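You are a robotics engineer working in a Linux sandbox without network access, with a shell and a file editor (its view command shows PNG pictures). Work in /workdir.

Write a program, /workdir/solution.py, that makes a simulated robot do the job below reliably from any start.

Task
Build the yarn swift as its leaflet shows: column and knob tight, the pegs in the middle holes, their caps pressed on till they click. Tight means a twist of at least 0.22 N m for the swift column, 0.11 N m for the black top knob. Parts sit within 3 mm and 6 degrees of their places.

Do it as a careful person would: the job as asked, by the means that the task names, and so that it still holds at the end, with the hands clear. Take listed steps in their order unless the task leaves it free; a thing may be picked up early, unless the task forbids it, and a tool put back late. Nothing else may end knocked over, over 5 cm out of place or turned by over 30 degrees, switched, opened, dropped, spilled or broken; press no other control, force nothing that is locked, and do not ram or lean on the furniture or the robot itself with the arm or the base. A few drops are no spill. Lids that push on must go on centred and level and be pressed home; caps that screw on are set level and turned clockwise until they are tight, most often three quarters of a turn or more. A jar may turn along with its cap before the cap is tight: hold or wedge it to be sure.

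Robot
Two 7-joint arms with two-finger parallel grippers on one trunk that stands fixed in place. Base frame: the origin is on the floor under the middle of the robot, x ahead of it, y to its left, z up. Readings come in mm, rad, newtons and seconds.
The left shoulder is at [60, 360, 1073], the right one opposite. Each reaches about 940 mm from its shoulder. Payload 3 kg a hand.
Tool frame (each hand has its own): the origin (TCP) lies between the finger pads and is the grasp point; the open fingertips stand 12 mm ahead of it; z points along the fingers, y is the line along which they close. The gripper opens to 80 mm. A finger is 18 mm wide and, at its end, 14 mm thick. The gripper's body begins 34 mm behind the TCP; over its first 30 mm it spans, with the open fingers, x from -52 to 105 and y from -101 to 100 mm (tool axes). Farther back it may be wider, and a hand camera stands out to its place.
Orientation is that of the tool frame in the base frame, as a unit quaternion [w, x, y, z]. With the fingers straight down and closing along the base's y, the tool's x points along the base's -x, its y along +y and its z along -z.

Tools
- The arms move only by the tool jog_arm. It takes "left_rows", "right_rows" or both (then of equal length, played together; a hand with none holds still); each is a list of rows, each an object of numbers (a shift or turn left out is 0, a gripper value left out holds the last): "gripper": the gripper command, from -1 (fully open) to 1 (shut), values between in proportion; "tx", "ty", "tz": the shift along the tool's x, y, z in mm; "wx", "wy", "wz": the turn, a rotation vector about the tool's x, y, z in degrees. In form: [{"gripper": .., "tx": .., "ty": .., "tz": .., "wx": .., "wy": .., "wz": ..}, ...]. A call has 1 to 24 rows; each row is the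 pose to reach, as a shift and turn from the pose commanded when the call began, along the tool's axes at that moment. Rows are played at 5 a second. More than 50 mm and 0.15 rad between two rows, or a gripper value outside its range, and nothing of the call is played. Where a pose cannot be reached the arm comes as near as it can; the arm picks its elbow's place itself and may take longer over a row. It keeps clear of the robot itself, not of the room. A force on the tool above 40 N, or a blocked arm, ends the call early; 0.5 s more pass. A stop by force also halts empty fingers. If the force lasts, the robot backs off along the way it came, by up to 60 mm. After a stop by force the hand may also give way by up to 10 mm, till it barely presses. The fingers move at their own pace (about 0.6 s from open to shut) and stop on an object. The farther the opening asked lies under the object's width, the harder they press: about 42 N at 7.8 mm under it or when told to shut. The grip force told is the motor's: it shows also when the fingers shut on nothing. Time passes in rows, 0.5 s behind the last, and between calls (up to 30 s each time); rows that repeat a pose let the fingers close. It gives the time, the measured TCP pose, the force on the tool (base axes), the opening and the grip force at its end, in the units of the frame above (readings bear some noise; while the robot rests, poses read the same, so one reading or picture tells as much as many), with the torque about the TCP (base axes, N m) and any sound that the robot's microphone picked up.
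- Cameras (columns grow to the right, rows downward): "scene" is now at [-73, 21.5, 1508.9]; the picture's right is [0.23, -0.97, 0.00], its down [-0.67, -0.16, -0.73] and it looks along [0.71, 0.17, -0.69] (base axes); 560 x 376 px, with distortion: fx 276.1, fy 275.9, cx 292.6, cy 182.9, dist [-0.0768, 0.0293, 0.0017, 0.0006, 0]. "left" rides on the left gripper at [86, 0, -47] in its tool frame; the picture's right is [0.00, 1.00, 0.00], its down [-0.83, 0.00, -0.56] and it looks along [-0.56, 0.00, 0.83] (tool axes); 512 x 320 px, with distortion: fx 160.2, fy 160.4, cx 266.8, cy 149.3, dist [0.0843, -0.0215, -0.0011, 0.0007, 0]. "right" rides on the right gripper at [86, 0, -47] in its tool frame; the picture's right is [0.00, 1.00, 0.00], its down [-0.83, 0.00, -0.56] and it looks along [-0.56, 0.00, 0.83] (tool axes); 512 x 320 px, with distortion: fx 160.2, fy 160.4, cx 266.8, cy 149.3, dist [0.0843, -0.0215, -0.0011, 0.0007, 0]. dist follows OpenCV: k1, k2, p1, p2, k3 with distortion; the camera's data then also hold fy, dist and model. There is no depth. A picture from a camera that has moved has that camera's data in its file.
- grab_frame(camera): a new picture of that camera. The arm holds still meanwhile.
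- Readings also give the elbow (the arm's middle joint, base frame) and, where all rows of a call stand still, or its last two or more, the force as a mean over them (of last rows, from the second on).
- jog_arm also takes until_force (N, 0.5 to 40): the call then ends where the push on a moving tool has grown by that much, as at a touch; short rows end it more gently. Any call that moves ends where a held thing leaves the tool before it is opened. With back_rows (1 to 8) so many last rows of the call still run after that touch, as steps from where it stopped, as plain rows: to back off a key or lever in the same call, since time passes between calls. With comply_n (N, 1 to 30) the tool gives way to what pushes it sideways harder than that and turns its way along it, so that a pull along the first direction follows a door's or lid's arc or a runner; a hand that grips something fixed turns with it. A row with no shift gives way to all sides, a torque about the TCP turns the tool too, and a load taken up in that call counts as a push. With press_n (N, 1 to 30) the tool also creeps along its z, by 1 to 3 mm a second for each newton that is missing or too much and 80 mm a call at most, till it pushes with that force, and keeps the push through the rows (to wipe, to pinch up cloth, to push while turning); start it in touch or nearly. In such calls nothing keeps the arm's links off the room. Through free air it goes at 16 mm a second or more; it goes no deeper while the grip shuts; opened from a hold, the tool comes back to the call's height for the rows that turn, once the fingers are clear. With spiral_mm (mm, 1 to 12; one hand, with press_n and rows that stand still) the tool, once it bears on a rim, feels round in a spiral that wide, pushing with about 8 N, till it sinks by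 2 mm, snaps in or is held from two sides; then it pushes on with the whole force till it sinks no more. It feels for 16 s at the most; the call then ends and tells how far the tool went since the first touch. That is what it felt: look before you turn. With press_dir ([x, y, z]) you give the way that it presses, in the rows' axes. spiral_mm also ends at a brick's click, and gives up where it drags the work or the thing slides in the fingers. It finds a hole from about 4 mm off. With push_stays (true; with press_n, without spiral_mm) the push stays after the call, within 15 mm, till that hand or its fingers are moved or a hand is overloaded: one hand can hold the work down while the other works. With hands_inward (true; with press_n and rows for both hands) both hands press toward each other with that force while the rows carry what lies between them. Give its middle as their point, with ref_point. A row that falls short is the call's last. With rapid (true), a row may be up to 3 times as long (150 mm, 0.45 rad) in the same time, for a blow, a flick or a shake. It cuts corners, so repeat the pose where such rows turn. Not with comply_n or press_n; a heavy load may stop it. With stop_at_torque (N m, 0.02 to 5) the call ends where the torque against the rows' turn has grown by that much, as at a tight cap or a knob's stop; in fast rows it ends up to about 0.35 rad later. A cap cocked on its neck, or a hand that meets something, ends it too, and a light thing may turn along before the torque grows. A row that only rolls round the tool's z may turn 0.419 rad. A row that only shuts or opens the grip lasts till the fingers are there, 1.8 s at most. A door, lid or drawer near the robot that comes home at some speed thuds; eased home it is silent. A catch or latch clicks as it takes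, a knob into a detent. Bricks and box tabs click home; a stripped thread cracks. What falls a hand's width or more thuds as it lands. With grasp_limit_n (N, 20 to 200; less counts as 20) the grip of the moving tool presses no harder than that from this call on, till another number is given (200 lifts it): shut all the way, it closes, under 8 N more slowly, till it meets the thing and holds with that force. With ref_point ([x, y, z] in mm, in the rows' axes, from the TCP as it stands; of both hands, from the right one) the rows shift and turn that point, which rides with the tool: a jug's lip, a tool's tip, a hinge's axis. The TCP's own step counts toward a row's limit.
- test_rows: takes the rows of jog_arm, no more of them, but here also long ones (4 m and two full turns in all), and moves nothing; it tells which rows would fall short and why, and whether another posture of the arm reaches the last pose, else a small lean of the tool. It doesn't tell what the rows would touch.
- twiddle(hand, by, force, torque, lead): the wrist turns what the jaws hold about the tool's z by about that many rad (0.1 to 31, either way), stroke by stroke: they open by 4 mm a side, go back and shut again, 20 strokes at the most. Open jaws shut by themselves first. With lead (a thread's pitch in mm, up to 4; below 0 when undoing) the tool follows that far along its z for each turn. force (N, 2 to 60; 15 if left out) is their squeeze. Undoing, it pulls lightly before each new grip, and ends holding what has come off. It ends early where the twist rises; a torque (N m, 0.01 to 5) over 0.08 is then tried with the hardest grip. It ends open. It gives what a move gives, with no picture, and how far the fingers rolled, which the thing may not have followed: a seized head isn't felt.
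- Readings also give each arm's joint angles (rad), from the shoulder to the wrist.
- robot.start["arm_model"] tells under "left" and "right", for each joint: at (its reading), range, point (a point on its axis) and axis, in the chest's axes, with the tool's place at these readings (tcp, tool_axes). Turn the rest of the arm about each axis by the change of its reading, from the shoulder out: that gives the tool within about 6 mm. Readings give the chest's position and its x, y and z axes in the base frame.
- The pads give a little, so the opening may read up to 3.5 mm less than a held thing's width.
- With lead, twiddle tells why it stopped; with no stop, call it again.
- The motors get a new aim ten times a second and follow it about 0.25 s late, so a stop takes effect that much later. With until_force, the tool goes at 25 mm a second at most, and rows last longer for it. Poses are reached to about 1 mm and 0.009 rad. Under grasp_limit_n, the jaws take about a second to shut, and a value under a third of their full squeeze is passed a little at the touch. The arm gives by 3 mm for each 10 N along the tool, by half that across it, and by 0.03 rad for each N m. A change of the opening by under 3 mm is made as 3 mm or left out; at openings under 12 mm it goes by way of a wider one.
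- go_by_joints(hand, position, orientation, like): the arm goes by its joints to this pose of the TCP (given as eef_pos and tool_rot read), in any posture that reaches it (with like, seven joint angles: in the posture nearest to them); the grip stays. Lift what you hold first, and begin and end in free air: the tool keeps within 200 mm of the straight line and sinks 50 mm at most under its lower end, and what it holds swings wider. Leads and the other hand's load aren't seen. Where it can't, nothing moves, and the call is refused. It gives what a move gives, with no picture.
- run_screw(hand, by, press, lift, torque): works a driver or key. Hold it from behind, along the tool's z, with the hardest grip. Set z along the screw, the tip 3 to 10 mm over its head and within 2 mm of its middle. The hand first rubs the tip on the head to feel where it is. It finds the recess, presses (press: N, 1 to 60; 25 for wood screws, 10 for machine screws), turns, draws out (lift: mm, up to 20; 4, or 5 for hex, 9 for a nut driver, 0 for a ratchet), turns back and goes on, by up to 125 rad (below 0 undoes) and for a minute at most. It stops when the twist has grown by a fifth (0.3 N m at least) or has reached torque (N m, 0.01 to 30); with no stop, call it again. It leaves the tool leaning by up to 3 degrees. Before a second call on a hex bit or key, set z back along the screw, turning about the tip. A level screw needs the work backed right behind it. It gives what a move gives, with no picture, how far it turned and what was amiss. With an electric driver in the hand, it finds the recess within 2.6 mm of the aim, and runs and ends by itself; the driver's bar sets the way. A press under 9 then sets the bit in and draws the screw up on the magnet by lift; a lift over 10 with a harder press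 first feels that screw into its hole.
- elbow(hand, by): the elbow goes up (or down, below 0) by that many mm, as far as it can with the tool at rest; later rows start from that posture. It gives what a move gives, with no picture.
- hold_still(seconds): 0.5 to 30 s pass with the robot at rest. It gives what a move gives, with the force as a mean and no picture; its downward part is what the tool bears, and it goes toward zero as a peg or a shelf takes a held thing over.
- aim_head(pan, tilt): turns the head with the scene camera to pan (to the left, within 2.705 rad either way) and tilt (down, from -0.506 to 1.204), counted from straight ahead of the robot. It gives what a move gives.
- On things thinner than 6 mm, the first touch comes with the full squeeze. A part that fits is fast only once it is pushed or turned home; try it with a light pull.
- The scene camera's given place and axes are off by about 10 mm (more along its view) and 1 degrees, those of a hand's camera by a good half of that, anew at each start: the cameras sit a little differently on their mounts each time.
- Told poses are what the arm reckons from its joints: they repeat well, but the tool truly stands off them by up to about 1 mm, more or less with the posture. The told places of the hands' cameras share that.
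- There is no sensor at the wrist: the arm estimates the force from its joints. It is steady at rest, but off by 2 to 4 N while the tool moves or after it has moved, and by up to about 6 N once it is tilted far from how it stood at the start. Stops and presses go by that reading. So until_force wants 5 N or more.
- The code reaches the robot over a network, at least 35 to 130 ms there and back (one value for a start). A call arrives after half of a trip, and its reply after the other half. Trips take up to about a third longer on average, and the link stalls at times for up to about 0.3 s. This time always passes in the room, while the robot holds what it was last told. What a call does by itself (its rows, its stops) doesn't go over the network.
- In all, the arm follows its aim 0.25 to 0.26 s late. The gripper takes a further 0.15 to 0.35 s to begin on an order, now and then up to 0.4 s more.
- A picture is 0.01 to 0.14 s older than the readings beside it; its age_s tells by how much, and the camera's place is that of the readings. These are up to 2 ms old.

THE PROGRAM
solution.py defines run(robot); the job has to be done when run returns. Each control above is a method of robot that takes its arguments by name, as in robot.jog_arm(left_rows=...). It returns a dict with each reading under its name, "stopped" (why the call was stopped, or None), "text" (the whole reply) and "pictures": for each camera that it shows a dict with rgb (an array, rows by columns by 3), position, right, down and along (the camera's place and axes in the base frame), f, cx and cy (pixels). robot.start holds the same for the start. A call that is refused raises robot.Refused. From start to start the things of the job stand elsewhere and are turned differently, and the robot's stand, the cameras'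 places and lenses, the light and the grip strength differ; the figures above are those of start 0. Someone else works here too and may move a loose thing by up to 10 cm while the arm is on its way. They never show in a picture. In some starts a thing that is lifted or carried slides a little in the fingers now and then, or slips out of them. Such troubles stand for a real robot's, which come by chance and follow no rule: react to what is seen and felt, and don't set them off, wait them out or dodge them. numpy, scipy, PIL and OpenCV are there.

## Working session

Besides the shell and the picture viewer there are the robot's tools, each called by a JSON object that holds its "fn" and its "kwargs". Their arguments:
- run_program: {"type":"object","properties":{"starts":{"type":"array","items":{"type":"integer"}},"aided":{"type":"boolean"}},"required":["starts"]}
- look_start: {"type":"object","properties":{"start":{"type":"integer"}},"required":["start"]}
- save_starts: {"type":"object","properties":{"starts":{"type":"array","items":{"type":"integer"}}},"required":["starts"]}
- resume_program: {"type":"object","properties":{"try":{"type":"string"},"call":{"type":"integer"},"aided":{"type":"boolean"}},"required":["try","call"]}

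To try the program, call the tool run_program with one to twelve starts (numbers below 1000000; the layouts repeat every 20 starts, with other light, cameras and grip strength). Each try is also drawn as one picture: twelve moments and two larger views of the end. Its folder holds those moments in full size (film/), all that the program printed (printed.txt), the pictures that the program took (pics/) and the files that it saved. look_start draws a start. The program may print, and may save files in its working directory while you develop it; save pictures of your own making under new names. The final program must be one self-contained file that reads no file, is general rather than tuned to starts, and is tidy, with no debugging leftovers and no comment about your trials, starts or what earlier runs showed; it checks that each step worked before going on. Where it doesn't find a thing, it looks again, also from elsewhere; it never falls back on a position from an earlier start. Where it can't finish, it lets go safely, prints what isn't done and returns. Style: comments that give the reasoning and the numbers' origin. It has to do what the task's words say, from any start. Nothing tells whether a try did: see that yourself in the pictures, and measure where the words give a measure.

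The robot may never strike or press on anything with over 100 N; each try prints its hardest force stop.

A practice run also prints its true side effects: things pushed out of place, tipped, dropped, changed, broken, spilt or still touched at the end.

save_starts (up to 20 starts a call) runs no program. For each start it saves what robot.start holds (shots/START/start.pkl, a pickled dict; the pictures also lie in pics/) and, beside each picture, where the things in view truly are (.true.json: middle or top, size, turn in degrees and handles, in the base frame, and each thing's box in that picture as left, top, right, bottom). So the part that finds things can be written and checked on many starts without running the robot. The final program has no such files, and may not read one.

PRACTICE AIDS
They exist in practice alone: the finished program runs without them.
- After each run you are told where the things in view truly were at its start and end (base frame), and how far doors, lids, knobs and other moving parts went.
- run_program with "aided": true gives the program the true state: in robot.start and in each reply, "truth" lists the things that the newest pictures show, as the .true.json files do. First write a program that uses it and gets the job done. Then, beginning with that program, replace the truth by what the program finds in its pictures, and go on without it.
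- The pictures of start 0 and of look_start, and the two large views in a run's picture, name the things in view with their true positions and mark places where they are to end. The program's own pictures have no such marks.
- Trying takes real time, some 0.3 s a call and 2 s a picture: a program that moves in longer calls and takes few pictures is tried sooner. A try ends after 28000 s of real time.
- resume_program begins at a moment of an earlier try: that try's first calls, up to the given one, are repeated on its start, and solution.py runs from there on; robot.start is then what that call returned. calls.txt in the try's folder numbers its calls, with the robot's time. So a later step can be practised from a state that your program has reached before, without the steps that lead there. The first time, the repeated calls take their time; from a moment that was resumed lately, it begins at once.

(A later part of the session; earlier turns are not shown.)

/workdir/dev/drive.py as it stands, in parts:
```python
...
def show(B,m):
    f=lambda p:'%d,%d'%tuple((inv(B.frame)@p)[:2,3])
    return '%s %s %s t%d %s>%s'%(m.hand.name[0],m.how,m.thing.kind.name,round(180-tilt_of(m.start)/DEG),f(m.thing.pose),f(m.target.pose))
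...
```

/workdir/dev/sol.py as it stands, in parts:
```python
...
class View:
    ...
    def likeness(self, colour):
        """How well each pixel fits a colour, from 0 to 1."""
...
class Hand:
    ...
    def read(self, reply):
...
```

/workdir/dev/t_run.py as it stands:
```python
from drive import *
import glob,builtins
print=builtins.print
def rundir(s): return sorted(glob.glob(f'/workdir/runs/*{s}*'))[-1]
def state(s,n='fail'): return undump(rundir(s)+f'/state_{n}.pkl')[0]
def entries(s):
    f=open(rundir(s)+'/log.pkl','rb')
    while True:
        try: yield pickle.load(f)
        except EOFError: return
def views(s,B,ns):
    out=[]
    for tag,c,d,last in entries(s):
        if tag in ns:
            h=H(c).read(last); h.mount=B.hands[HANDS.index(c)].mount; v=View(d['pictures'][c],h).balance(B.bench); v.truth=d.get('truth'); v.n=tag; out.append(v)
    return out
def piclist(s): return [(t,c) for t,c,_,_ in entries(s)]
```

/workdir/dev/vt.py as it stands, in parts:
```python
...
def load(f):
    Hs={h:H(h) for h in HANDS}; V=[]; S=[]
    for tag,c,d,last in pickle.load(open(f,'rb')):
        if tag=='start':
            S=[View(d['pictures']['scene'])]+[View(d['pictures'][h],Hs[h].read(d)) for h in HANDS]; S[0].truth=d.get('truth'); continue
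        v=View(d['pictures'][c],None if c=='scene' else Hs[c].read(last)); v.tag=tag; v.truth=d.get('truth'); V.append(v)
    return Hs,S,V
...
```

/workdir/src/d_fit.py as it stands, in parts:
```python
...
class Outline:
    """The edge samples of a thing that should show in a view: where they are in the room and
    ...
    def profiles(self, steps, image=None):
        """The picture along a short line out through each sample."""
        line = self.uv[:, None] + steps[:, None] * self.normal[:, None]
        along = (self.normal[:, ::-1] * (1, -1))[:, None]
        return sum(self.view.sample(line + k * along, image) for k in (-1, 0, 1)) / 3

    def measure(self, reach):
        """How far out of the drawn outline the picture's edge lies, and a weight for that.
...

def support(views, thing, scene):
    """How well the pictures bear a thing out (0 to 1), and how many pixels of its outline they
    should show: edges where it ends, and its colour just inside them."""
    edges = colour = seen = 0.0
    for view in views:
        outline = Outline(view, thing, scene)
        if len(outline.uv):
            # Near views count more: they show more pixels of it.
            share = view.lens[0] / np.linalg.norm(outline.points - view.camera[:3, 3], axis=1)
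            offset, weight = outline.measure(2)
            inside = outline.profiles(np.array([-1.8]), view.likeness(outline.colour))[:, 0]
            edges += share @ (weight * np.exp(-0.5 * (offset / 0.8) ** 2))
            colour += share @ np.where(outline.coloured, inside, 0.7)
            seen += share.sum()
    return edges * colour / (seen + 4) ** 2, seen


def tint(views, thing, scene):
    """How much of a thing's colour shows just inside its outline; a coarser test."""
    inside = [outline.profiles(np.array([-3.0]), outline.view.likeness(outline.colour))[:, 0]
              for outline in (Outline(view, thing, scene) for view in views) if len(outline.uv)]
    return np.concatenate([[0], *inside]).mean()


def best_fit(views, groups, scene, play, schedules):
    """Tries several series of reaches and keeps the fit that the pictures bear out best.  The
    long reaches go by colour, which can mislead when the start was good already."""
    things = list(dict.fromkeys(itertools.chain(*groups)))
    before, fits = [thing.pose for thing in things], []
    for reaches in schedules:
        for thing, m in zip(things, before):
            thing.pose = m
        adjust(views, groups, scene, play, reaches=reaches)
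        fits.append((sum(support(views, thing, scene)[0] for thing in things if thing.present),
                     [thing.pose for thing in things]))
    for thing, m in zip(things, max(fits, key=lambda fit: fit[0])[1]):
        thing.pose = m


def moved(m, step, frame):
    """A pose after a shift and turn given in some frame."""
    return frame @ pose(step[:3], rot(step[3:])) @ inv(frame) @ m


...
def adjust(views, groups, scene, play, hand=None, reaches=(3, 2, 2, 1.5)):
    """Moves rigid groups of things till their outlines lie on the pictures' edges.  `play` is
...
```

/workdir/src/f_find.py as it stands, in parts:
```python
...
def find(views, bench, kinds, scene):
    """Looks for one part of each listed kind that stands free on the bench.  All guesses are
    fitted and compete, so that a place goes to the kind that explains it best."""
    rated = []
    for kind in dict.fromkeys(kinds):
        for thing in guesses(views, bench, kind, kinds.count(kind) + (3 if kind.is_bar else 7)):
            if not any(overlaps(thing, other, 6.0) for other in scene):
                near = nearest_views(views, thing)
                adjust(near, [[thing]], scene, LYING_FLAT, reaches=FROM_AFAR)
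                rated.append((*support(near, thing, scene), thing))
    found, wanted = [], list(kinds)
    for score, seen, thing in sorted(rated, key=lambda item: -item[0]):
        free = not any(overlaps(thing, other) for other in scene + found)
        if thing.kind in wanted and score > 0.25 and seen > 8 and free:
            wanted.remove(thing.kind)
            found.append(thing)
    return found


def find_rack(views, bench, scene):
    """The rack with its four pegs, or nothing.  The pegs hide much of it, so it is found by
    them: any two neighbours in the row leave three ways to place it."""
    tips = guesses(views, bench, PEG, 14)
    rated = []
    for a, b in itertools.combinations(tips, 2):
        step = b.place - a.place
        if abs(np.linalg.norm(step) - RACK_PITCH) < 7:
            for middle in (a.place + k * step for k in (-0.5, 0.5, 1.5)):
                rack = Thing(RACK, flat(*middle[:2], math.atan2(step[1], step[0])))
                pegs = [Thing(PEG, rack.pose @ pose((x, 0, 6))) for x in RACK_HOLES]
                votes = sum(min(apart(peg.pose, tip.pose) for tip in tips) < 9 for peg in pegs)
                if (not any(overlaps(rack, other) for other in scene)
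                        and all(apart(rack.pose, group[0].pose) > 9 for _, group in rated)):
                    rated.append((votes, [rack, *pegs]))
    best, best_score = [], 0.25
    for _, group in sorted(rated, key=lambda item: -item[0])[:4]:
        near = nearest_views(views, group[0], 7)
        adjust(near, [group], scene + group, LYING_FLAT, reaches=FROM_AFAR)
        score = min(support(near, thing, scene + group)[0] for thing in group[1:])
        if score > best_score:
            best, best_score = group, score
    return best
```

View /workdir/view/a.png

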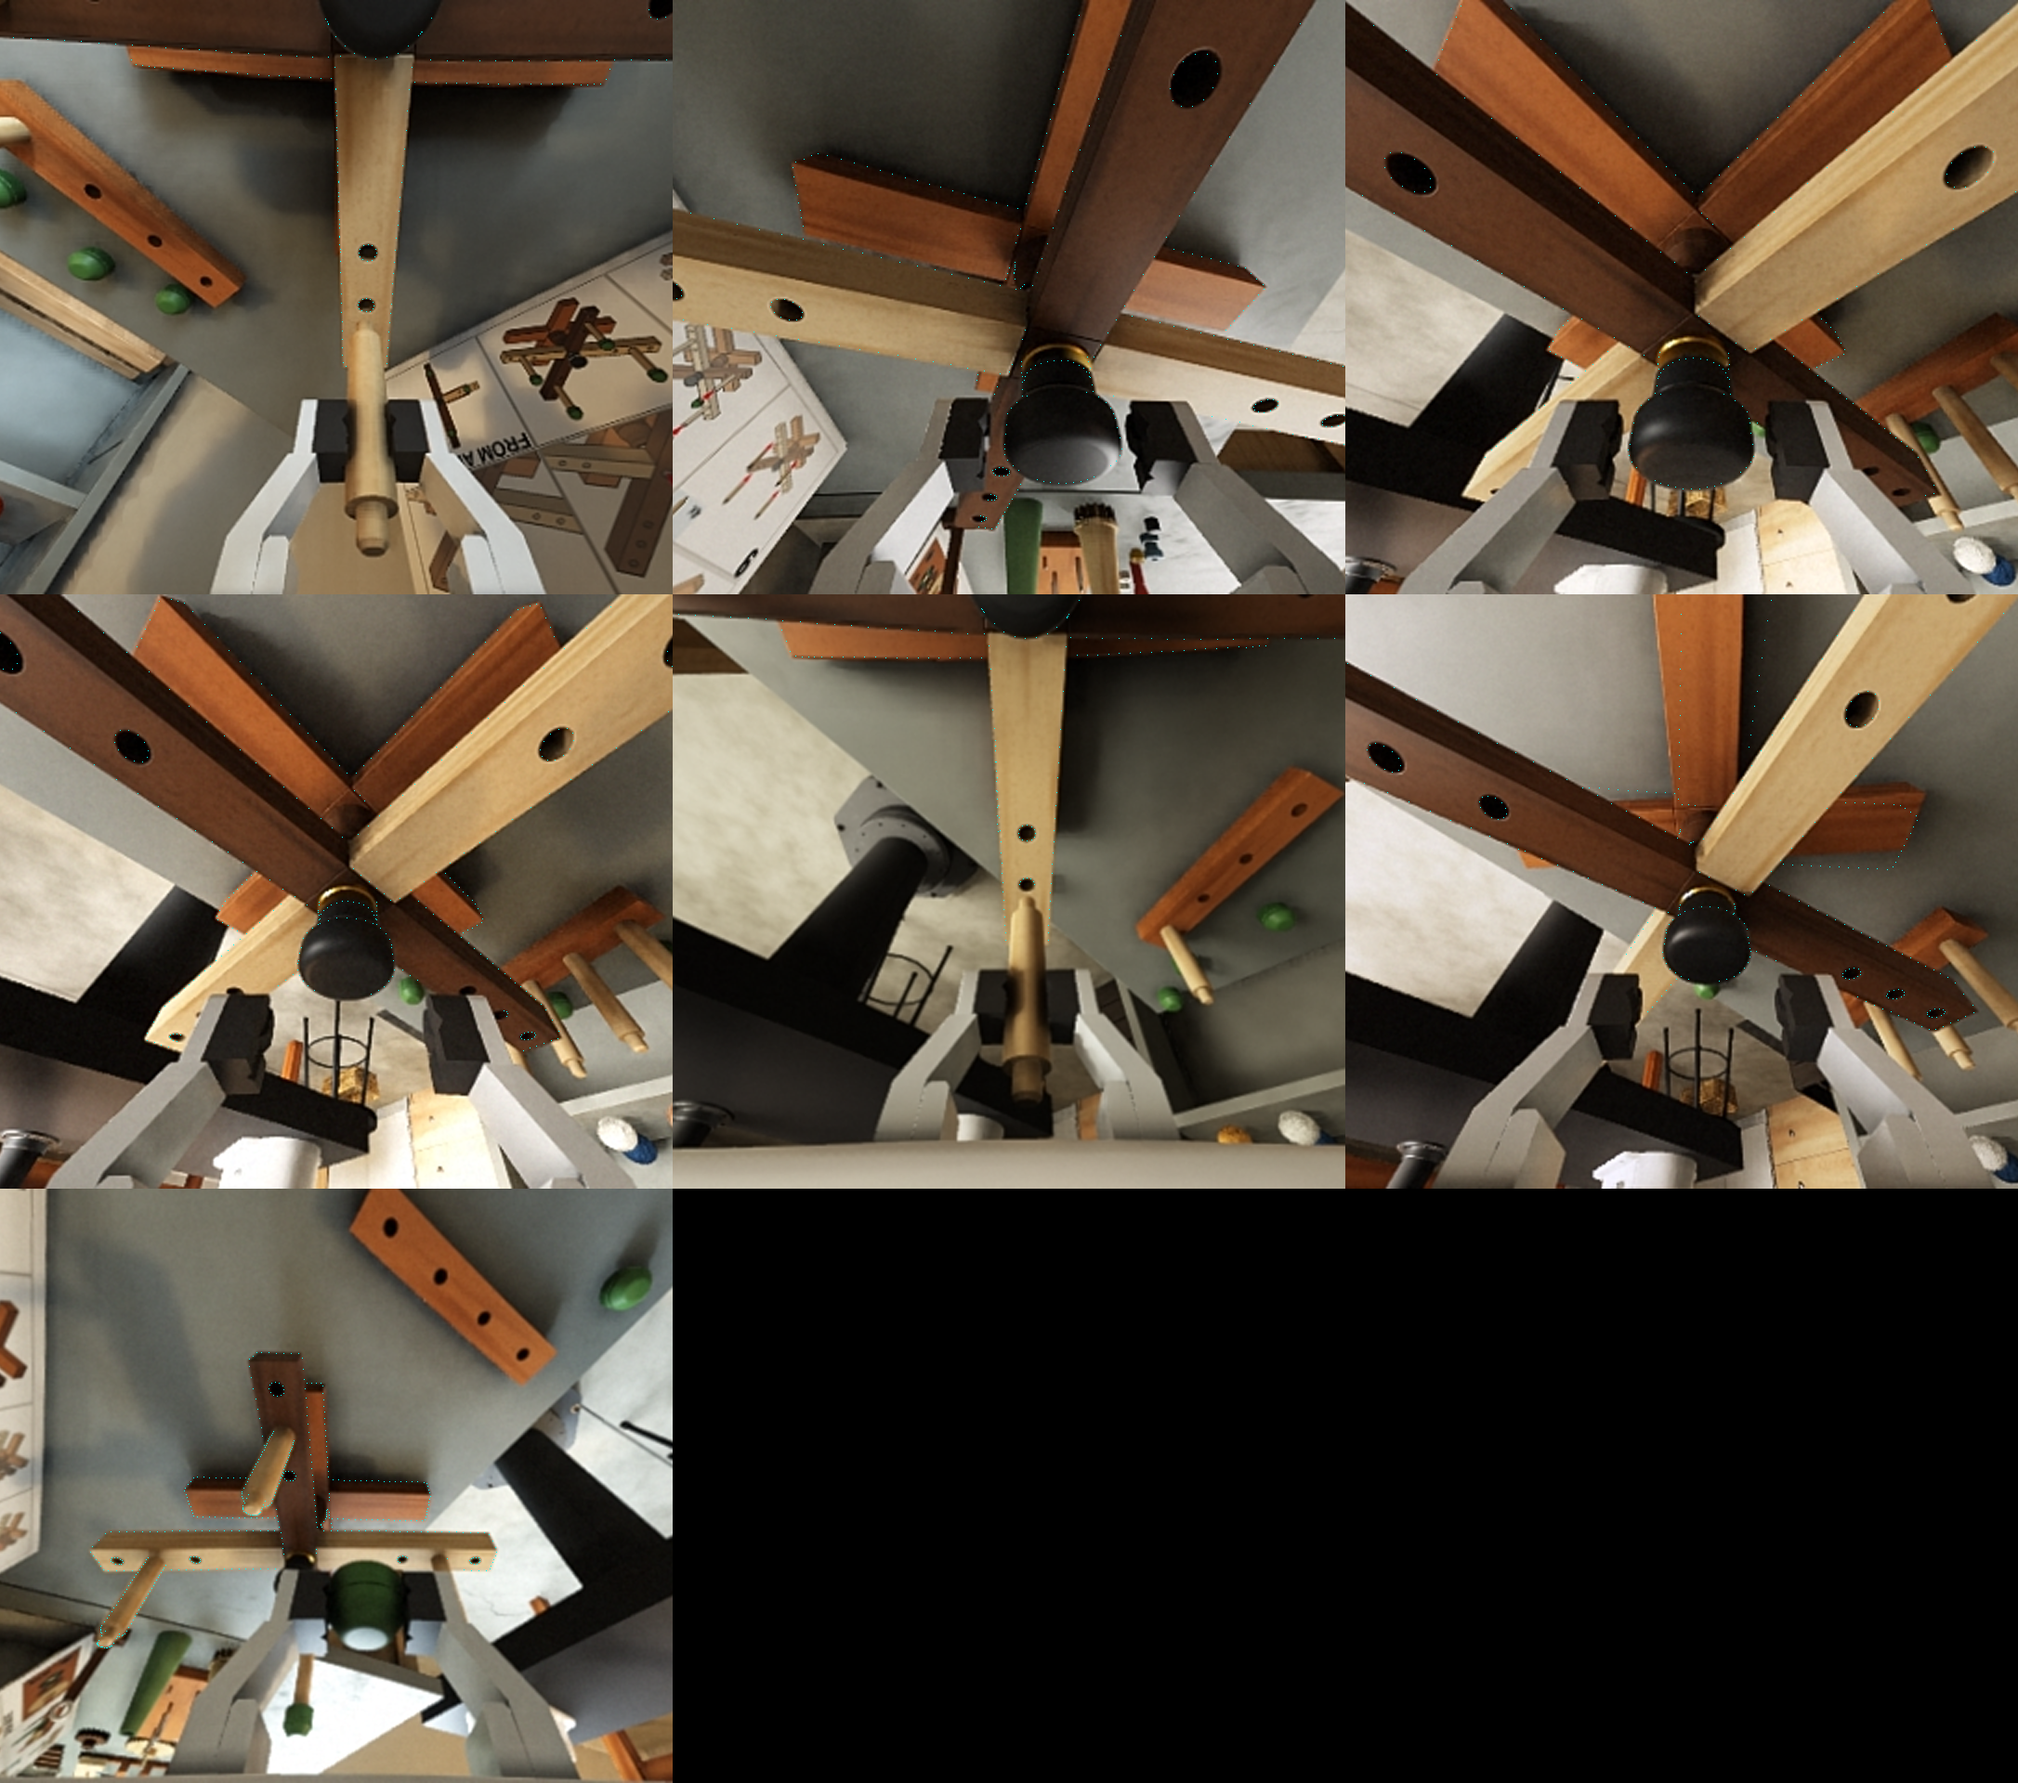

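```bash
cd /workdir/runs; sed -n 232,369p 035_start160/out.txt | cut -c1-190 | grep -v refit | tail -75
```

```text
   load green d[-0.9 1.0 0.7] in hand [1.1 0.3 12.1] 0.46/42
   swift peg d[-1.3 1.9 -0.2] t3/0 0.40/35 peg d[-0.3 0.9 0.4] 0.64/52 green d[-0.2 1.1 0.2] 0.60/59
   aim error (tool xy) [-0.3 -0.3] tilts 0 0 elbow [-0.7 -3.4 0.2]
     glide z 165.1 lag -0.6 F[-0.4 -1.1 1.4] op 23.1  
     glide z 162.8 lag -0.4 F[-1.2 -1.4 2.0] op 23.1  
   feel_in True searches 0
     glide z 161.7 lag -0.5 F[-1.2 -1.5 2.3] op 23.1  
     glide z 159.7 lag -0.5 F[-1.2 -1.2 2.1] op 23.1  
     glide z 157.8 lag -0.4 F[-1.1 -0.9 2.2] op 23.1  
     glide z 155.9 lag -0.3 F[-0.8 -0.9 2.3] op 23.1  
     glide z 154.6 lag 0.4 F[-1.2 -1.0 4.0] op 23.1  
     glide z 154.1 lag 1.9 F[-1.3 -0.6 6.2] op 23.1  
     glide z 153.5 lag 3.3 F[-1.6 -0.7 9.6] op 23.1  
     glide z 153.3 lag 5.1 F[-1.6 -0.8 11.5] op 23.1  
     glide z 152.8 lag 6.6 F[-1.3 -0.7 14.5] op 23.1  
     !#769  ['heard: snap'] z 152 op 23.1
     glide z 151.9 lag 7.7 F[-1.1 -0.6 16.1] op 23.1  ['heard: snap']
     glide z 152.7 lag 1.3 F[0.2 -1.4 5.3] op 23.1  
   swift peg d[-2.1 0.9 -0.3] t6/4 0.65/37 green d[-4.5 4.7 2.4] t2/6 0.60/61 green d[-0.5 1.8 0.6] t1/1 0.44/16
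#773 t=1187 l mount green cap t0 129,50>235,235
   load green d[0.3 -0.2 -0.1] in hand [-0.5 0.2 12.7] 0.31/43
   swift peg d[-5.5 0.3 -1.9] t7/0 0.05/9 green d[2.5 -1.1 0.0] t2/0 0.00/0 green d[1.0 1.3 2.0] t1/0 0.22/24
   load green d[-0.9 0.5 0.1] in hand [0.2 0.3 12.6] 0.34/42
   load green d[-0.2 1.2 0.8] in hand [0.5 0.3 12.6] 0.40/42
     glide z 12.5 lag 0.4 F[-0.7 -1.5 2.0] op 23.1  
     !#791 stopped in row 1: the force on the tool passed its limit at 40 N (the readings [] z 12 op 31.1
   now green d[0.5 0.8 0.0] green d[-0.6 0.4 0.0] | tilted: []
#808 t=1241 l mount green cap t0 29,31>241,226
     elbow 55>54 err 0.8
   load green d[0.8 -0.9 -0.6] in hand [-2.0 0.2 13.3] 0.34/44
   swift peg d[-0.1 -0.5 -0.2] 0.06/2 green d[0.7 -0.2 0.2] 0.00/0 green d[-1.2 -0.1 -0.7] 0.00/0
   load green d[0.7 0.4 -0.0] in hand [-0.5 0.3 13.2] 0.31/41
   swift peg d[0.5 0.6 -2.2] 0.25/15 green d[2.3 1.2 -0.3] t1/0 0.00/0 green d[0.9 1.5 0.1] t1/0 0.00/2
   aim error (tool xy) [-1.3 0.4] tilts 0 0 elbow [-0.3 -1.1 -0.5]
     glide z 165.5 lag 0.5 F[-1.2 -2.5 0.9] op 22.8  
     glide z 162.5 lag -0.0 F[-1.0 -2.3 1.3] op 22.8  
   feel_in True searches 0
     glide z 162.1 lag 0.6 F[-1.0 -2.3 2.0] op 22.8  
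     glide z 161.5 lag 2.0 F[-0.8 -2.2 4.2] op 22.8  
     glide z 161.3 lag 3.8 F[-0.3 -2.5 6.2] op 22.8  
     glide z 161.0 lag 5.5 F[-0.7 -2.1 8.3] op 22.8  
     glide z 160.6 lag 7.1 F[-0.6 -2.2 10.7] op 22.8  
     glide z 160.0 lag 8.5 F[-0.5 -2.5 13.6] op 22.8  
     glide z 158.9 lag 9.4 F[-0.5 -2.8 13.8] op 22.8  
     glide z 152.7 lag 5.2 F[1.1 -3.2 8.2] op 22.8  
     glide z 152.4 lag 6.9 F[1.5 -3.5 9.7] op 22.8  
     glide z 151.8 lag 8.3 F[1.9 -3.6 12.3] op 22.8  
     !#836  ['heard: snap'] z 151 op 22.8
     glide z 150.7 lag 9.2 F[1.2 -3.4 13.9] op 22.8  ['heard: snap']
     glide z 152.0 lag 1.8 F[0.3 -2.7 3.0] op 22.8  
   swift green d[1.4 -11.0 0.6] t1/10 0.00/0 green d[-0.3 -0.3 -0.2] t1/1 0.00/0 green d[0.7 0.9 1.0] t1/1 0.65/59
#840 t=1292 l mount green cap t0 129,50>224,389
   load green d[0.7 0.0 0.4] t0/1 in hand [0.5 0.1 12.7] 0.28/43
   swift green d[4.9 -0.4 1.0] t9/9 0.14/27 green d[-0.7 0.9 0.5] 0.00/0 green d[1.0 0.8 0.3] 0.18/3
   load green d[0.1 0.8 -0.1] t0/1 in hand [0.5 0.1 12.7] 0.27/43
   swift green d[3.9 -0.4 0.8] t9/9 0.16/58 green d[0.0 0.8 0.5] 0.36/17 green d[0.8 1.1 0.3] 0.57/31
   aim error (tool xy) [-0.4 0.3] tilts 1 0 elbow [3.1 21.5 -1.2]
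     glide z 166.3 lag 0.6 F[-0.2 -1.2 0.3] op 23.1  
     glide z 163.6 lag 0.4 F[0.1 -0.9 0.8] op 23.1  
   feel_in True searches 0
     glide z 162.4 lag 0.2 F[-0.5 -0.8 0.5] op 23.1  
     glide z 160.0 lag -0.2 F[-0.5 -1.8 0.9] op 23.1  
     glide z 158.2 lag 0.0 F[-0.3 -1.7 1.6] op 23.1  
     glide z 156.2 lag 0.0 F[-0.3 -2.1 2.0] op 23.1  
     glide z 155.0 lag 0.8 F[-0.6 -2.3 3.7] op 23.1  
     glide z 154.8 lag 2.6 F[-0.6 -2.5 6.0] op 23.1  
     glide z 154.7 lag 4.5 F[-0.4 -2.5 7.3] op 23.1  
     glide z 154.3 lag 6.1 F[-0.4 -2.5 10.8] op 23.1  
     glide z 153.8 lag 7.6 F[0.0 -2.1 13.5] op 23.1  
     glide z 153.4 lag 9.2 F[0.0 -2.0 15.0] op 23.1  
     !#867  ['heard: snap'] z 152 op 23.1
     glide z 152.3 lag 10.1 F[0.1 -1.6 17.1] op 23.1  ['heard: snap']
     glide z 153.6 lag 1.8 F[0.4 -1.8 4.7] op 23.1  
   swift green d[-2.6 -3.1 1.9] t4/0 0.51/22 green d[0.9 2.0 3.8] t8/10 0.41/11 green d[0.0 5.6 0.1] t3/1 0.34/58
END #873 t=1343 cpu 141 mem 279
```

```bash
cd /workdir/runs; grep -h "load " 035_start1{65,66,70}/out.txt | awk '{print}' | grep -E "t[0-9]+/[1-9]|d\[[^ ]+ [^ ]+ [2-9]" | cut -c1-120 | head -40; sed -n 196,234p 035_start170/out.txt | cut -c1-150 | grep -v refit
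```

```text
   load brass d[-0.7 -0.8 -0.2] t0/1 in hand [4.6 0.3 12.5] 0.63/50
   load black d[-0.8 0.0 0.4] t0/1 in hand [7.8 -0.0 19.5] 0.35/60
   load colum d[0.3 1.0 0.0] t0/1 in hand [-1.1 0.0 57.9] 0.43/107
   load brass d[0.0 -0.9 0.3] t0/1 in hand [-0.8 0.1 12.9] 0.49/46
   load peg d[-0.0 -0.4 -0.3] t1/1 in hand [-0.5 0.2 57.3] 0.28/123
   load peg d[0.7 -1.2 1.8] t0/1 in hand [0.2 -0.2 57.2] 0.34/119
   load peg d[-0.1 -0.8 1.0] t0/1 in hand [-0.3 0.2 57.2] 0.33/120
   load peg d[0.4 0.6 0.6] t0/1 in hand [0.4 -0.1 57.0] 0.62/117
   load peg d[0.4 0.9 0.8] t0/1 in hand [0.4 0.0 57.0] 0.60/115
   load green d[-0.7 1.1 -0.0] t0/1 in hand [-0.6 0.1 13.0] 0.33/44
   load green d[-0.0 0.2 0.3] t0/1 in hand [-0.6 0.0 12.8] 0.11/43
   load green d[-0.9 0.6 0.1] t0/1 in hand [-0.4 0.1 12.7] 0.55/45
   load green d[-0.1 0.5 0.4] t0/1 in hand [-0.5 0.1 12.3] 0.51/45
   load green d[-0.6 0.3 -0.2] t0/1 in hand [-0.9 0.1 12.7] 0.07/44
   load green d[-0.9 -0.5 0.2] t0/1 in hand [-0.3 0.1 13.4] 0.35/46
   load studd d[-0.2 -1.3 1.1] y0.1 t0/1 in hand [-0.9 0.4 14.7] 0.41/168
   load pale  d[-1.4 -1.2 3.4] y-0.6 t1/0 in hand [-1.2 0.0 13.0] 0.27/134
   load pale  d[-1.9 -1.8 6.8] y-0.0 t0/1 in hand [-1.4 0.0 13.0] 0.33/133
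   load pale  d[-1.4 -1.2 7.7] y-0.7 t0/2 in hand [-1.4 -0.0 13.0] 0.31/133
   load pale  d[-1.9 -1.1 6.2] y-0.7 t0/1 in hand [-1.3 0.0 13.1] 0.35/133
   load pale  d[-1.4 -1.4 7.4] y-0.7 t0/2 in hand [-1.5 0.0 13.1] 0.34/133
   load pale  d[-1.6 -1.4 6.6] y-0.7 t0/2 in hand [-1.4 0.0 13.1] 0.34/133
   load pale  d[-1.1 -0.1 7.1] y-0.7 t0/2 in hand [-0.1 -0.0 13.2] 0.36/127
   load pale  d[-0.2 -0.4 6.8] y0.2 t0/1 in hand [0.2 -0.0 13.2] 0.40/129
   load pale  d[0.1 0.6 7.0] y0.0 t0/2 in hand [0.4 0.2 13.3] 0.50/129
   load brass d[0.7 -0.9 -0.7] t0/1 in hand [-1.5 0.3 12.7] 0.52/52
   load black d[-0.2 0.1 0.0] t0/1 in hand [-0.9 -0.1 21.4] 0.03/57
   load peg d[-0.2 0.8 -0.3] t1/2 in hand [-1.7 -0.5 57.7] 0.44/128
   load peg d[-0.2 0.8 -0.3] t0/2 in hand [-1.9 -0.5 57.8] 0.48/126
   load peg d[-1.3 1.5 0.5] t0/1 in hand [1.7 -0.5 57.1] 0.32/135
   load peg d[0.3 0.7 -0.1] t1/1 in hand [0.2 -0.4 57.1] 0.40/134
   load green d[0.3 0.6 0.3] t0/1 in hand [-0.5 0.2 12.8] 0.21/49
   load green d[0.7 0.6 0.1] t0/1 in hand [-0.4 0.3 12.8] 0.21/48
   load green d[4.5 -3.6 0.1] t0/180 in hand [0.9 0.0 13.6] 0.32/48
   load peg d[0.1 0.1 0.3] t1/1 in hand [0.1 0.1 56.7] 0.45/127
   load peg d[0.4 -0.0 0.2] t1/1 in hand [-0.3 0.1 56.6] 0.44/127
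   load peg d[0.1 -0.3 0.2] t0/1 in hand [0.9 0.3 57.5] 0.55/126
   load peg d[0.2 0.0 -0.2] t0/1 in hand [1.0 0.4 57.5] 0.59/127
   load peg d[0.7 -0.2 0.5] t0/1 in hand [-0.1 0.5 56.8] 0.41/127
   load peg d[0.2 0.9 0.6] t0/1 in hand [0.3 -0.2 57.4] 0.54/127
   load peg d[0.0 -0.1 -0.4] in hand [0.4 0.3 56.6] 0.40/127
   swift dark  d[-0.1 0.6 -0.2] y0.0 0.57/85 brass d[-0.3 -0.5 -0.1] 0.00/0 black d[-0.4 0.7 -0.1] 0.16/4
   load peg d[1.8 1.9 0.0] in hand [3.5 0.3 56.6] 0.41/131
   swift dark  d[0.1 0.4 -0.4] y-0.0 0.60/180 brass d[-0.1 -0.7 -0.3] 0.00/0 black d[-0.2 0.5 -0.3] 0.13/3
   aim error (tool xy) [-2.2 0.2] tilts 0 0 elbow [13.5 70.2 -12.0]
     glide z 136.7 lag 3.4 F[0.7 -0.5 5.6] op 13.5  
   feel_in False searches 1
     elbow 70>48 err 0.6
   load peg d[0.1 0.1 0.3] t1/1 in hand [0.1 0.1 56.7] 0.45/127
   swift dark  d[0.1 0.0 -0.1] y-0.1 0.57/86 brass d[-0.1 -0.0 -0.1] 0.00/0 black d[-0.1 0.1 -0.1] 0.14/4
   load peg d[2.3 1.6 -0.3] in hand [3.2 0.2 56.6] 0.39/126
   swift dark  d[0.1 0.0 -0.2] y-0.2 0.61/181 brass d[-0.1 -0.1 -0.2] 0.00/0 black d[-0.2 0.0 -0.2] 0.14/5
   aim error (tool xy) [-2.6 0.4] tilts 0 0 elbow [9.3 48.5 -5.6]
     glide z 137.0 lag 3.6 F[-0.7 -0.2 4.1] op 13.5  
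   feel_in False searches 1
     elbow 49>5 err 0.5
   load peg d[0.4 -0.0 0.2] t1/1 in hand [-0.3 0.1 56.6] 0.44/127
   swift dark  d[-0.0 0.2 -0.0] y0.6 0.62/86 brass d[-0.2 0.2 -0.1] 0.00/0 black d[-0.3 0.3 -0.1] 0.17/6
   load peg d[-0.1 -0.8 -0.2] in hand [-0.4 0.2 56.6] 0.38/127
   swift dark  d[-0.1 0.0 -0.2] y0.5 0.63/180 brass d[-0.3 -0.0 -0.2] 0.00/0 black d[-0.4 0.1 -0.2] 0.16/6
   aim error (tool xy) [0.4 -1.5] tilts 0 0 elbow [1.9 6.6 -0.1]
     glide z 133.8 lag 0.6 F[-0.9 0.4 -0.1] op 13.5  
   feel_in True searches 0
     glide z 131.9 lag 0.7 F[-0.2 -0.4 -0.7] op 13.5  
   swift brass d[0.0 0.1 -0.1] 0.00/5 black d[-0.1 0.0 0.0] 0.41/26 peg d[-0.8 -1.3 0.0] t3/0 0.45/98
#578 t=845 l mount peg t1 146,112>45,468
   load peg d[0.1 -0.3 0.2] t0/1 in hand [0.9 0.3 57.5] 0.55/126
   swift brass d[0.1 0.2 -0.3] 0.00/0 black d[0.2 0.2 -0.3] 0.25/5 peg d[-0.4 0.7 -0.6] t1/0 0.44/19
   load peg d[0.2 0.0 -0.2] t0/1 in hand [1.0 0.4 57.5] 0.59/127
   swift brass d[0.3 0.0 -0.2] 0.00/0 black d[0.3 0.0 -0.3] 0.25/5 peg d[-0.3 0.5 -0.3] t1/0 0.60/71
   aim error (tool xy) [0.2 0.6] tilts 1 0 elbow [-3.1 -12.9 0.2]
     glide z 134.3 lag 0.1 F[-1.5 -0.4 0.1] op 13.5  
   feel_in True searches 0
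     glide z 132.0 lag -0.2 F[-0.9 0.0 0.4] op 13.5  
   swift black d[0.4 0.4 -0.1] 0.39/24 peg d[-0.5 0.8 -0.3] 0.56/51 peg d[0.1 0.1 -0.4] 0.82/103
#598 t=876 l mount peg t1 104,112>38,307
```

```bash
cd /workdir/dev; cat > t5.py <<'E'
from t_run import *
for s in (160,165,166,170,173):
    s='035_start%d'%s; H_={}
    for n,c,d,last in entries(s):
        for t in d.get('truth') or []:
            if t['name'].startswith('skein') and t['centre'][2]>850:
                H_.setdefault(t['name'],[]).append((n,t['tilt'],t['centre'][2]))
            if t['name'].startswith('pale') and t['centre'][2]>815 and t['tilt']: H_.setdefault('pale',[]).append((n,t['tilt'],t['centre'][2]))
    print(s,list(H_))
    for k,v in H_.items():
        v=[x for x in v if x[2]<868]
        print('  ',k,' '.join('%d:%d/%d'%(x[0],x[1],x[2]-861) for x in v if x[1]>0 or x[2]>861)[:900])
E
OMP_NUM_THREADS=1 python t5.py; python - <<'E'
import pickle
f=open('/workdir/runs/035_start166/log.pkl','rb')
while True:
    try: e=pickle.load(f)
    except EOFError: break
print(e[2]['truth'])
E
```

```text
035_start160 ['skein peg', 'pale']
   skein peg 773:1/1 773:4/0 773:1/0 773:6/0 840:1/0 840:1/0 851:9/1 853:9/1 871:10/1 871:1/0
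   pale 773:1/-38
035_start165 ['skein peg']
   skein peg 581:16/4 584:16/4 586:16/4 592:16/4 595:16/4 599:16/4 602:16/4 604:16/4 606:16/4 610:16/4 612:16/4 614:16/4 618:16/4 620:16/4 626:16/4 628:16/4 631:16/4 635:16/4 638:16/4 640:16/4 642:16/4 645:16/4 647:16/4 649:16/4 653:16/4 655:16/4 661:16/4 664:16/4 668:16/4 671:16/4 673:16/4 675:16/4 678:16/4 680:16/4 682:16/4 686:16/4 688:16/4 694:16/4 697:16/4 701:16/4 704:16/4 706:16/4 708:16/4 711:16/4 713:16/4 715:16/4 719:16/4 721:16/4 727:16/4
035_start166 ['pale', 'skein peg']
   pale 326:1/-2 338:1/-3 350:2/-2 362:1/-2
   skein peg 
035_start170 ['skein peg']
   skein peg 702:14/5
035_start173 ['skein peg']
   skein peg 
[{'name': 'studded swift foot', 'centre': [644.0, 193.0, 762.0], 'size': [240.0, 36.0, 34.0], 'yaw': 51.0, 'tilt': 0, 'foot_top_z': [745.0, 779.0]}, {'name': 'cross foot', 'centre': [645.0, 193.0, 756.0], 'size': [240.0, 36.0, 22.0], 'yaw': 141.0, 'tilt': 0, 'foot_top_z': [745.0, 767.0]}, {'name': 'white bearing ring', 'centre': [644.0, 192.0, 810.0], 'size': [32.0, 30.0, 6.0], 'yaw': 121.0, 'tilt': 0, 'foot_top_z': [807.0, 813.0]}, {'name': 'brass washer', 'centre': [644.0, 192.0, 835.0], 'size': [24.0, 23.0, 4.0], 'yaw': -8.0, 'tilt': 0, 'foot_top_z': [833.0, 837.0]}, {'name': 'pale swift arm', 'centre': [644.0, 193.0, 823.0], 'size': [320.0, 26.0, 20.0], 'yaw': 52.0, 'tilt': 0, 'foot_top_z': [813.0, 833.0]}, {'name': 'dark swift arm', 'centre': [644.0, 192.0, 823.0], 'size': [320.0, 26.0, 20.0], 'yaw': 142.0, 'tilt': 0, 'foot_top_z': [813.0, 833.0]}, {'name': 'skein peg', 'centre': [716.0, 283.0, 861.0], 'size': [14.0, 14.0, 80.0], 'yaw': -173.0, 'tilt': 0, 'foot_top_z': [821.0, 901.0]}, {'name': 'skein peg', 'centre': [554.0, 263.0, 861.0], 'size': [14.0, 14.0, 80.0], 'yaw': 7.0, 'tilt': 0, 'foot_top_z':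 [821.0, 901.0]}, {'name': 'skein peg', 'centre': [573.0, 103.0, 861.0], 'size': [14.0, 14.0, 80.0], 'yaw': 131.0, 'tilt': 0, 'foot_top_z': [821.0, 901.0]}, {'name': 'skein peg', 'centre': [734.0, 121.0, 861.0], 'size': [14.0, 14.0, 80.0], 'yaw': -80.0, 'tilt': 0, 'foot_top_z': [821.0, 901.0]}, {'name': 'swift column', 'centre': [644.0, 193.0, 807.0], 'size': [34.0, 34.0, 80.0], 'yaw': 126.0, 'tilt': 0, 'foot_top_z': [767.0, 847.0]}, {'name': 'black top knob', 'centre': [644.0, 193.0, 851.0], 'size': [32.0, 32.0, 25.0], 'yaw': -154.0, 'tilt': 0, 'foot_top_z': [838.0, 863.0]}, {'name': 'green peg cap', 'centre': [734.0, 121.0, 902.0], 'size': [24.0, 24.0, 18.0], 'yaw': -79.0, 'tilt': 0, 'foot_top_z': [893.0, 911.0]}, {'name': 'green peg cap', 'centre': [716.0, 283.0, 902.0], 'size': [24.0, 24.0, 18.0], 'yaw': -120.0, 'tilt': 0, 'foot_top_z': [893.0, 911.0]}, {'name': 'green peg cap', 'centre': [554.0, 263.0, 902.0], 'size': [24.0, 24.0, 18.0], 'yaw': 128.0, 'tilt': 0, 'foot_top_z': [893.0, 911.0]}, {'name': 'green peg cap', 'centre': [573.0, 103.0, 902.0], 'size': [24.0, 24.0, 18.0], 'yaw': 146.0, 'tilt': 0, 'foot_top_z': [893.0, 911.0]}]
```

```bash
cd /workdir/runs; sed -n 258,290p 035_start165/out.txt | cut -c1-170 | grep -v refit; sed -n 565,582p 035_start165/calls.txt | cut -c1-250;  sed -n 262,300p 035_start170/out.txt | cut -c1-170 | grep -v refit
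```

```text
     !#547  ['heard: snap'] z 152 op 23.0
     glide z 152.1 lag 9.1 F[-1.2 -0.1 15.6] op 23.0  ['heard: snap']
     glide z 152.9 lag 1.3 F[-1.0 -0.7 4.7] op 22.8  
   swift peg d[0.9 1.8 0.0] t2/0 0.00/0 peg d[-1.2 1.4 -0.7] 0.00/0 green d[-0.5 -0.3 0.3] 0.33/59
#551 t=888 r mount green cap t0 215,36>39,288
   load green d[-0.6 -0.5 -0.5] in hand [0.1 0.0 13.1] 0.37/42
   swift peg d[-0.4 0.1 -0.7] 0.68/82 peg d[-1.0 0.9 -0.0] 0.57/45 green d[-1.0 -0.3 -0.3] 0.00/0
   load green d[-0.7 1.1 -0.0] t0/1 in hand [-0.6 0.1 13.0] 0.33/44
   swift peg d[-1.2 0.1 0.2] 0.66/169 peg d[-1.2 1.0 0.1] 0.61/95 green d[-1.9 0.1 0.7] 0.32/22
   aim error (tool xy) [1.2 -0.6] tilts 1 0 elbow [-3.8 6.2 -0.3]
     glide z 166.6 lag -0.1 F[-0.9 -1.4 1.7] op 22.5  
     glide z 164.4 lag 0.2 F[-0.7 -1.3 1.4] op 22.5  
   feel_in True searches 0
     glide z 163.4 lag 0.2 F[-0.7 -1.4 1.5] op 22.5  
     glide z 160.9 lag -0.3 F[-0.7 -2.0 1.8] op 22.5  
     glide z 159.3 lag 0.1 F[-0.1 -2.2 1.5] op 22.5  
     glide z 157.0 lag -0.2 F[0.0 -2.2 1.9] op 22.5  
     glide z 155.5 lag 0.3 F[-0.5 -1.9 2.3] op 22.5  
     glide z 154.4 lag 1.2 F[-0.3 -1.7 4.1] op 22.5  
     glide z 154.0 lag 2.8 F[-0.5 -1.6 7.5] op 22.5  
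     glide z 153.8 lag 4.6 F[-0.6 -1.6 8.4] op 22.5  
     glide z 153.2 lag 6.0 F[-1.7 -2.1 12.2] op 22.5  
     glide z 152.8 lag 7.6 F[-2.2 -2.3 15.9] op 22.5  
     !#577  ['heard: snap'] z 152 op 22.5
     glide z 151.6 lag 8.4 F[-2.5 -2.9 18.0] op 22.5  ['heard: snap']
     glide z 152.9 lag 1.8 F[-0.5 -1.5 5.0] op 22.5  
   swift peg d[0.2 -0.1 0.5] t1/0 0.63/29 green d[-1.8 0.0 0.7] 0.26/5 green d[-1.5 -0.4 1.3] t1/0 0.51/59
#581 t=932 r mount green cap t0 70,28>195,243
   load green d[-0.0 0.2 0.3] t0/1 in hand [-0.6 0.0 12.8] 0.11/43
565 912.5 s jog_arm
566 914.0 s jog_arm
567 915.0 s jog_arm
568 916.3 s jog_arm
569 917.5 s jog_arm
570 918.7 s jog_arm
571 920.0 s jog_arm
572 921.2 s jog_arm
573 922.5 s jog_arm
574 923.7 s jog_arm
575 925.0 s jog_arm
576 926.2 s jog_arm
577 927.5 s jog_arm
578 929.3 s jog_arm
579 930.5 s jog_arm
580 932.0 s jog_arm
581 932.1 s grab_frame
582 933.9 s jog_arm
     glide z 135.3 lag 0.0 F[0.9 -0.2 0.3] op 13.5  
   feel_in True searches 0
     glide z 133.5 lag 0.2 F[-0.2 -0.3 -0.8] op 13.5  
   swift peg d[-0.2 1.3 -0.7] 0.00/0 peg d[0.4 1.4 0.3] t1/0 0.00/0 peg d[-0.8 1.5 1.3] t1/0 0.76/102
#661 t=969 l mount green cap t0 104,38>210,459
   load green d[2.7 2.7 2.5] in hand [2.8 0.2 13.4] 0.30/44
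   swift peg d[0.2 0.1 -0.2] 0.54/44 peg d[0.5 0.3 0.0] 0.38/12 peg d[-0.5 0.9 0.1] t1/0 0.37/16
   load green d[2.6 1.7 2.2] in hand [2.8 0.4 13.4] 0.35/41
   swift peg d[0.5 0.1 -0.1] 0.58/94 peg d[1.0 0.4 0.0] t1/0 0.58/52 peg d[0.2 0.1 0.1] 0.59/68
   aim error (tool xy) [-3.1 -0.1] tilts 0 0 elbow [10.5 51.3 -6.2]
     glide z 167.2 lag 0.6 F[-0.4 -0.5 0.6] op 22.5  
     glide z 164.8 lag 0.7 F[0.0 -0.3 1.7] op 22.5  
   feel_in True searches 0
     glide z 164.4 lag 1.3 F[0.5 -0.2 2.3] op 22.5  
     glide z 163.7 lag 2.6 F[1.0 -0.1 5.1] op 22.5  
     glide z 163.5 lag 4.4 F[0.7 1.5 6.8] op 22.5  
     glide z 162.9 lag 5.8 F[1.4 1.1 10.3] op 22.5  
     glide z 162.6 lag 7.5 F[1.2 1.2 9.7] op 22.5  
     glide z 162.4 lag 9.3 F[0.7 1.3 14.4] op 22.5  
     glide z 154.6 lag 3.5 F[0.1 0.2 5.5] op 22.5  
     glide z 153.8 lag 4.7 F[-0.3 -0.6 8.1] op 22.5  
     glide z 153.3 lag 6.2 F[-0.3 -0.6 10.5] op 22.5  
     glide z 153.2 lag 8.1 F[-0.7 -0.7 13.9] op 22.5  
     glide z 153.0 lag 9.9 F[-1.5 -0.7 15.7] op 22.5  
     glide z 140.8 lag -0.3 F[0.2 -1.2 -0.6] op 22.5  
     glide z 140.0 lag 0.9 F[0.1 -1.9 -0.8] op 22.5  
     glide z 137.7 lag 0.6 F[0.1 -1.6 -0.1] op 22.5  
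     glide z 135.2 lag 0.1 F[-1.2 -0.8 0.3] op 22.5  
     glide z 133.0 lag -0.1 F[-1.2 0.0 -0.3] op 22.5  
     glide z 131.3 lag 0.2 F[-1.3 -0.5 0.0] op 22.5  
     glide z 129.1 lag 0.0 F[0.1 -1.3 0.6] op 22.5  
     glide z 127.5 lag 0.4 F[0.0 -0.9 0.3] op 22.5  
     glide z 127.5 lag 0.4 F[0.1 -1.1 0.0] op 22.5  
#697 TROUBLE a cap didn't click @ ['mount']
     elbow 52>16 err 0.5
   load green d[-0.2 -2.9 5.5] t0/55 in hand [-3.6 0.3 13.4] 0.58/44
     glide z 18.7 lag 5.8 F[-1.1 -0.7 8.7] op 22.5  
```

```bash
cd /workdir/runs; grep -E "twists|pressed|mount (col|black)" 035_start*/out.txt | cut -c10-190
```

```text
160/out.txt:#203 t=391 l mount column t0 269,349>150,299
160/out.txt:     pressed [-10.5 1.9 28.8] z 67.4 
160/out.txt:     twists n=54 gf 32 0.16 0.13 0.21 0.19 0.18 0.21 0.16 0.20 0.18 0.27 0.33
160/out.txt:#428 t=684 l mount black knob t0 50,449>152,298
160/out.txt:     twists n=65 gf 20 0.13 0.15 0.14 0.10 0.08 0.19 0.06 0.05 0.11 0.03 0.01 0.05 -0.01
160/out.txt:     twists n=8 gf 20 0.27 0.24
164/out.txt:#158 t=262 l mount column t0 203,90>209,381
164/out.txt:     pressed [-8.0 3.7 29.9] z 67.7 
164/out.txt:     twists n=21 gf 25 0.18 0.23 0.28 0.22 0.23
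165/out.txt:#146 t=274 r mount column t0 271,126>135,340
165/out.txt:     pressed [-9.7 -4.8 28.7] z 67.9 
165/out.txt:     twists n=15 gf 25 0.26 0.34 0.23
165/out.txt:#342 t=564 r mount black knob t0 310,70>138,343
165/out.txt:     twists n=6 gf 19 0.35 0.31
166/out.txt:#191 t=323 l mount column t0 320,439>180,320
166/out.txt:     pressed [-8.8 1.1 30.4] z 67.5 
166/out.txt:     twists n=29 gf 31 -0.05 0.03 -0.06 0.27 0.33 0.37
166/out.txt:#459 t=695 l mount black knob t0 290,130>180,318
166/out.txt:     twists n=45 gf 20 -0.02 -0.14 -0.02 -0.03 -0.09 -0.08 -0.07 -0.14 -0.10
166/out.txt:     twists n=10 gf 17 0.20 0.22
167/out.txt:#200 t=379 l mount column t0 319,266>179,339
167/out.txt:     pressed [-9.0 2.7 28.0] z 67.3 
167/out.txt:     twists n=33 gf 38 0.01 0.21 0.09 0.03 0.23 0.38 0.26
167/out.txt:#407 t=664 l mount black knob t0 270,89>180,339
169/out.txt:#201 t=364 l mount column t0 232,267>134,319
169/out.txt:     pressed [-8.0 5.7 27.7] z 67.5 
169/out.txt:     twists n=30 gf 28 0.03 0.05 0.03 0.14 0.34 0.29
169/out.txt:#402 t=626 r mount black knob t0 297,123>134,317
170/out.txt:#196 t=338 r mount column t0 250,89>120,381
170/out.txt:     pressed [-8.6 -9.6 27.2] z 67.3 
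170/out.txt:     twists n=54 gf 26 0.09 0.12 0.17 0.16 0.13 0.17 0.18 0.16 0.17 0.25 0.39
170/out.txt:#426 t=632 r mount black knob t0 230,30>123,385
170/out.txt:     twists n=27 gf 16 0.02 0.17 0.01 0.11 0.21 0.32
173/out.txt:#195 t=365 r mount column t0 278,232>134,379
173/out.txt:     pressed [-9.0 -5.4 29.4] z 67.4 
173/out.txt:     twists n=33 gf 29 0.18 0.22 0.19 0.14 0.22 0.31 0.26
173/out.txt:#406 t=647 r mount black knob t0 264,145>138,382
173/out.txt:     twists n=65 gf 17 0.05 0.06 0.18 0.10 0.12 0.18 0.15 0.13 0.10 0.09 0.02 0.06 0.05
173/out.txt:     twists n=5 gf 17 0.44
```

```bash
cd /workdir; cp -r src dev/src_035; cat dev/t_loads.py; python - <<'E'
import re
p='src/d_fit.py'; s=open(p).read()
a=s.index('def support(views'); b=s.index('def tint(')
s=s[:a]+'''class Evidence:
    """How well the pictures bear a thing out, from 0 to 1: by edges where it ends and by its
    colour just inside them.  `seen` is how many pixels of its outline they should show."""

    def __init__(self, views, thing, scene):
        edges = colour = self.seen = 0.0
        for view in views:
            outline = Outline(view, thing, scene)
            if len(outline.uv):
                # Near views count more: they show more pixels of it.
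                share = view.lens[0] / np.linalg.norm(outline.points - view.camera[:3, 3], axis=1)
                offset, weight = outline.measure(2)
                inside = outline.profiles(np.array([-1.8]), view.likeness(outline.colour))[:, 0]
                edges += share @ (weight * np.exp(-0.5 * (offset / 0.8) ** 2))
                colour += share @ np.where(outline.coloured, inside, 0.7)
                self.seen += share.sum()
        self.edges, self.colour = edges / (self.seen + 4), colour / (self.seen + 4)
        self.score = self.edges * self.colour

    def denies(self, least=0.27):
        """Glare and shade can spoil the colour, so this goes by the edges alone.  They come to
        0.4 or more where a thing is, and mostly to under 0.25 where it is not."""
        return self.seen > 20 and self.edges < least


'''+s[b:]
a=s.index('def best_fit('); b=s.index('def moved(')
s=s[:a]+'''def best_fit(views, groups, scene, play, schedules, starts=({},)):
    """Tries several series of reaches, from several starting poses, and keeps the fit that the
    pictures bear out best.  The first try is the likeliest and wins a near tie."""
    known = {thing: thing.pose for thing in itertools.chain(*groups)}
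    best, best_merit = None, -1.0
    for start, reaches in itertools.product(starts, schedules):
        put(known | start)
        adjust(views, groups, scene, play, reaches=reaches)
        found = [Evidence(views, thing, scene) for thing in known if thing.present]
        merit = sum(e.score + 0.5 * e.edges for e in found)
        if merit > best_merit:
            best, best_merit = {thing: thing.pose for thing in known}, merit + 0.04 * (best is None)
    put(best)


def put(poses):
    for thing, m in poses.items():
        thing.pose = m


'''+s[b:]
open(p,'w').write(s)
p='src/f_find.py'; s=open(p).read()
s=s.replace('''                rated.append((*support(near, thing, scene), thing))
''','''                rated.append((Evidence(near, thing, scene), thing))
''').replace('''    for score, seen, thing in sorted(rated, key=lambda item: -item[0]):
''','''    for evidence, thing in sorted(rated, key=lambda item: -item[0].score):
''').replace("score > 0.25 and seen > 8 and free","evidence.score > 0.25 and evidence.seen > 8 and free")
s=s.replace("min(support(near, thing, scene + group)[0] for thing","min(Evidence(near, thing, scene + group).score for thing")
open(p,'w').write(s)
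E
grep -n "support(" src/*.py
```

```text
from t_run import *
def loads(s):
    """pictures with a held part: (n, hand, entry, kind, truth)"""
    for e in entries(s):
        n,c,d,last=e
        if c=='scene' or last[c+'_grip_force']<10: continue
        h=H(c).read(last)
        for t in d.get('truth') or []:
            k=KN.get(t['name'].split()[0])
            if k and k is not RACK and abs(h.opening-k.grip_width+1)<3 and math.dist(t['centre'],h.pose[:3,3])<32 and np.hypot(*(t['centre']-h.pose[:3,3])[:2])<14: yield n,h,e,k,t; break
if __name__=='__main__':
  for s in sys.argv[1:]:
    out=[];pk=None;pn=0
    for n,h,e,k,t in loads(s):
        q=apply(inv(h.pose),t['centre']); dz=q[2]-(k.grip_height-(t['size'][2]/2))
        if k is not pk or n-pn>12: out.append('|'+k.name.split()[-1][:3]+k.name[0]+'#%d'%n)
        pk,pn=k,n; odd=abs(q[0])>1.6 or abs(dz)>1.6 or t['tilt']>1
        out.append('(%.0f,%.0f,t%d)'%(q[0],dz,t['tilt']) if odd else '.')
    print(s,'gf',e[3][e[1]+'_grip_force'],''.join(out))
src/j_swift.py:66:            if bars and max(support(views, bar, scene)[0] for bar in bars) < 0.3:
src/l_skills.py:44:        score, seen = support(views, thing, self.scene())
src/l_skills.py:55:        if support(views, thing, self.scene())[0] < 0.15:
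src/m_build.py:216:            elif support(near, thing, self.scene())[0] < 0.25:
```

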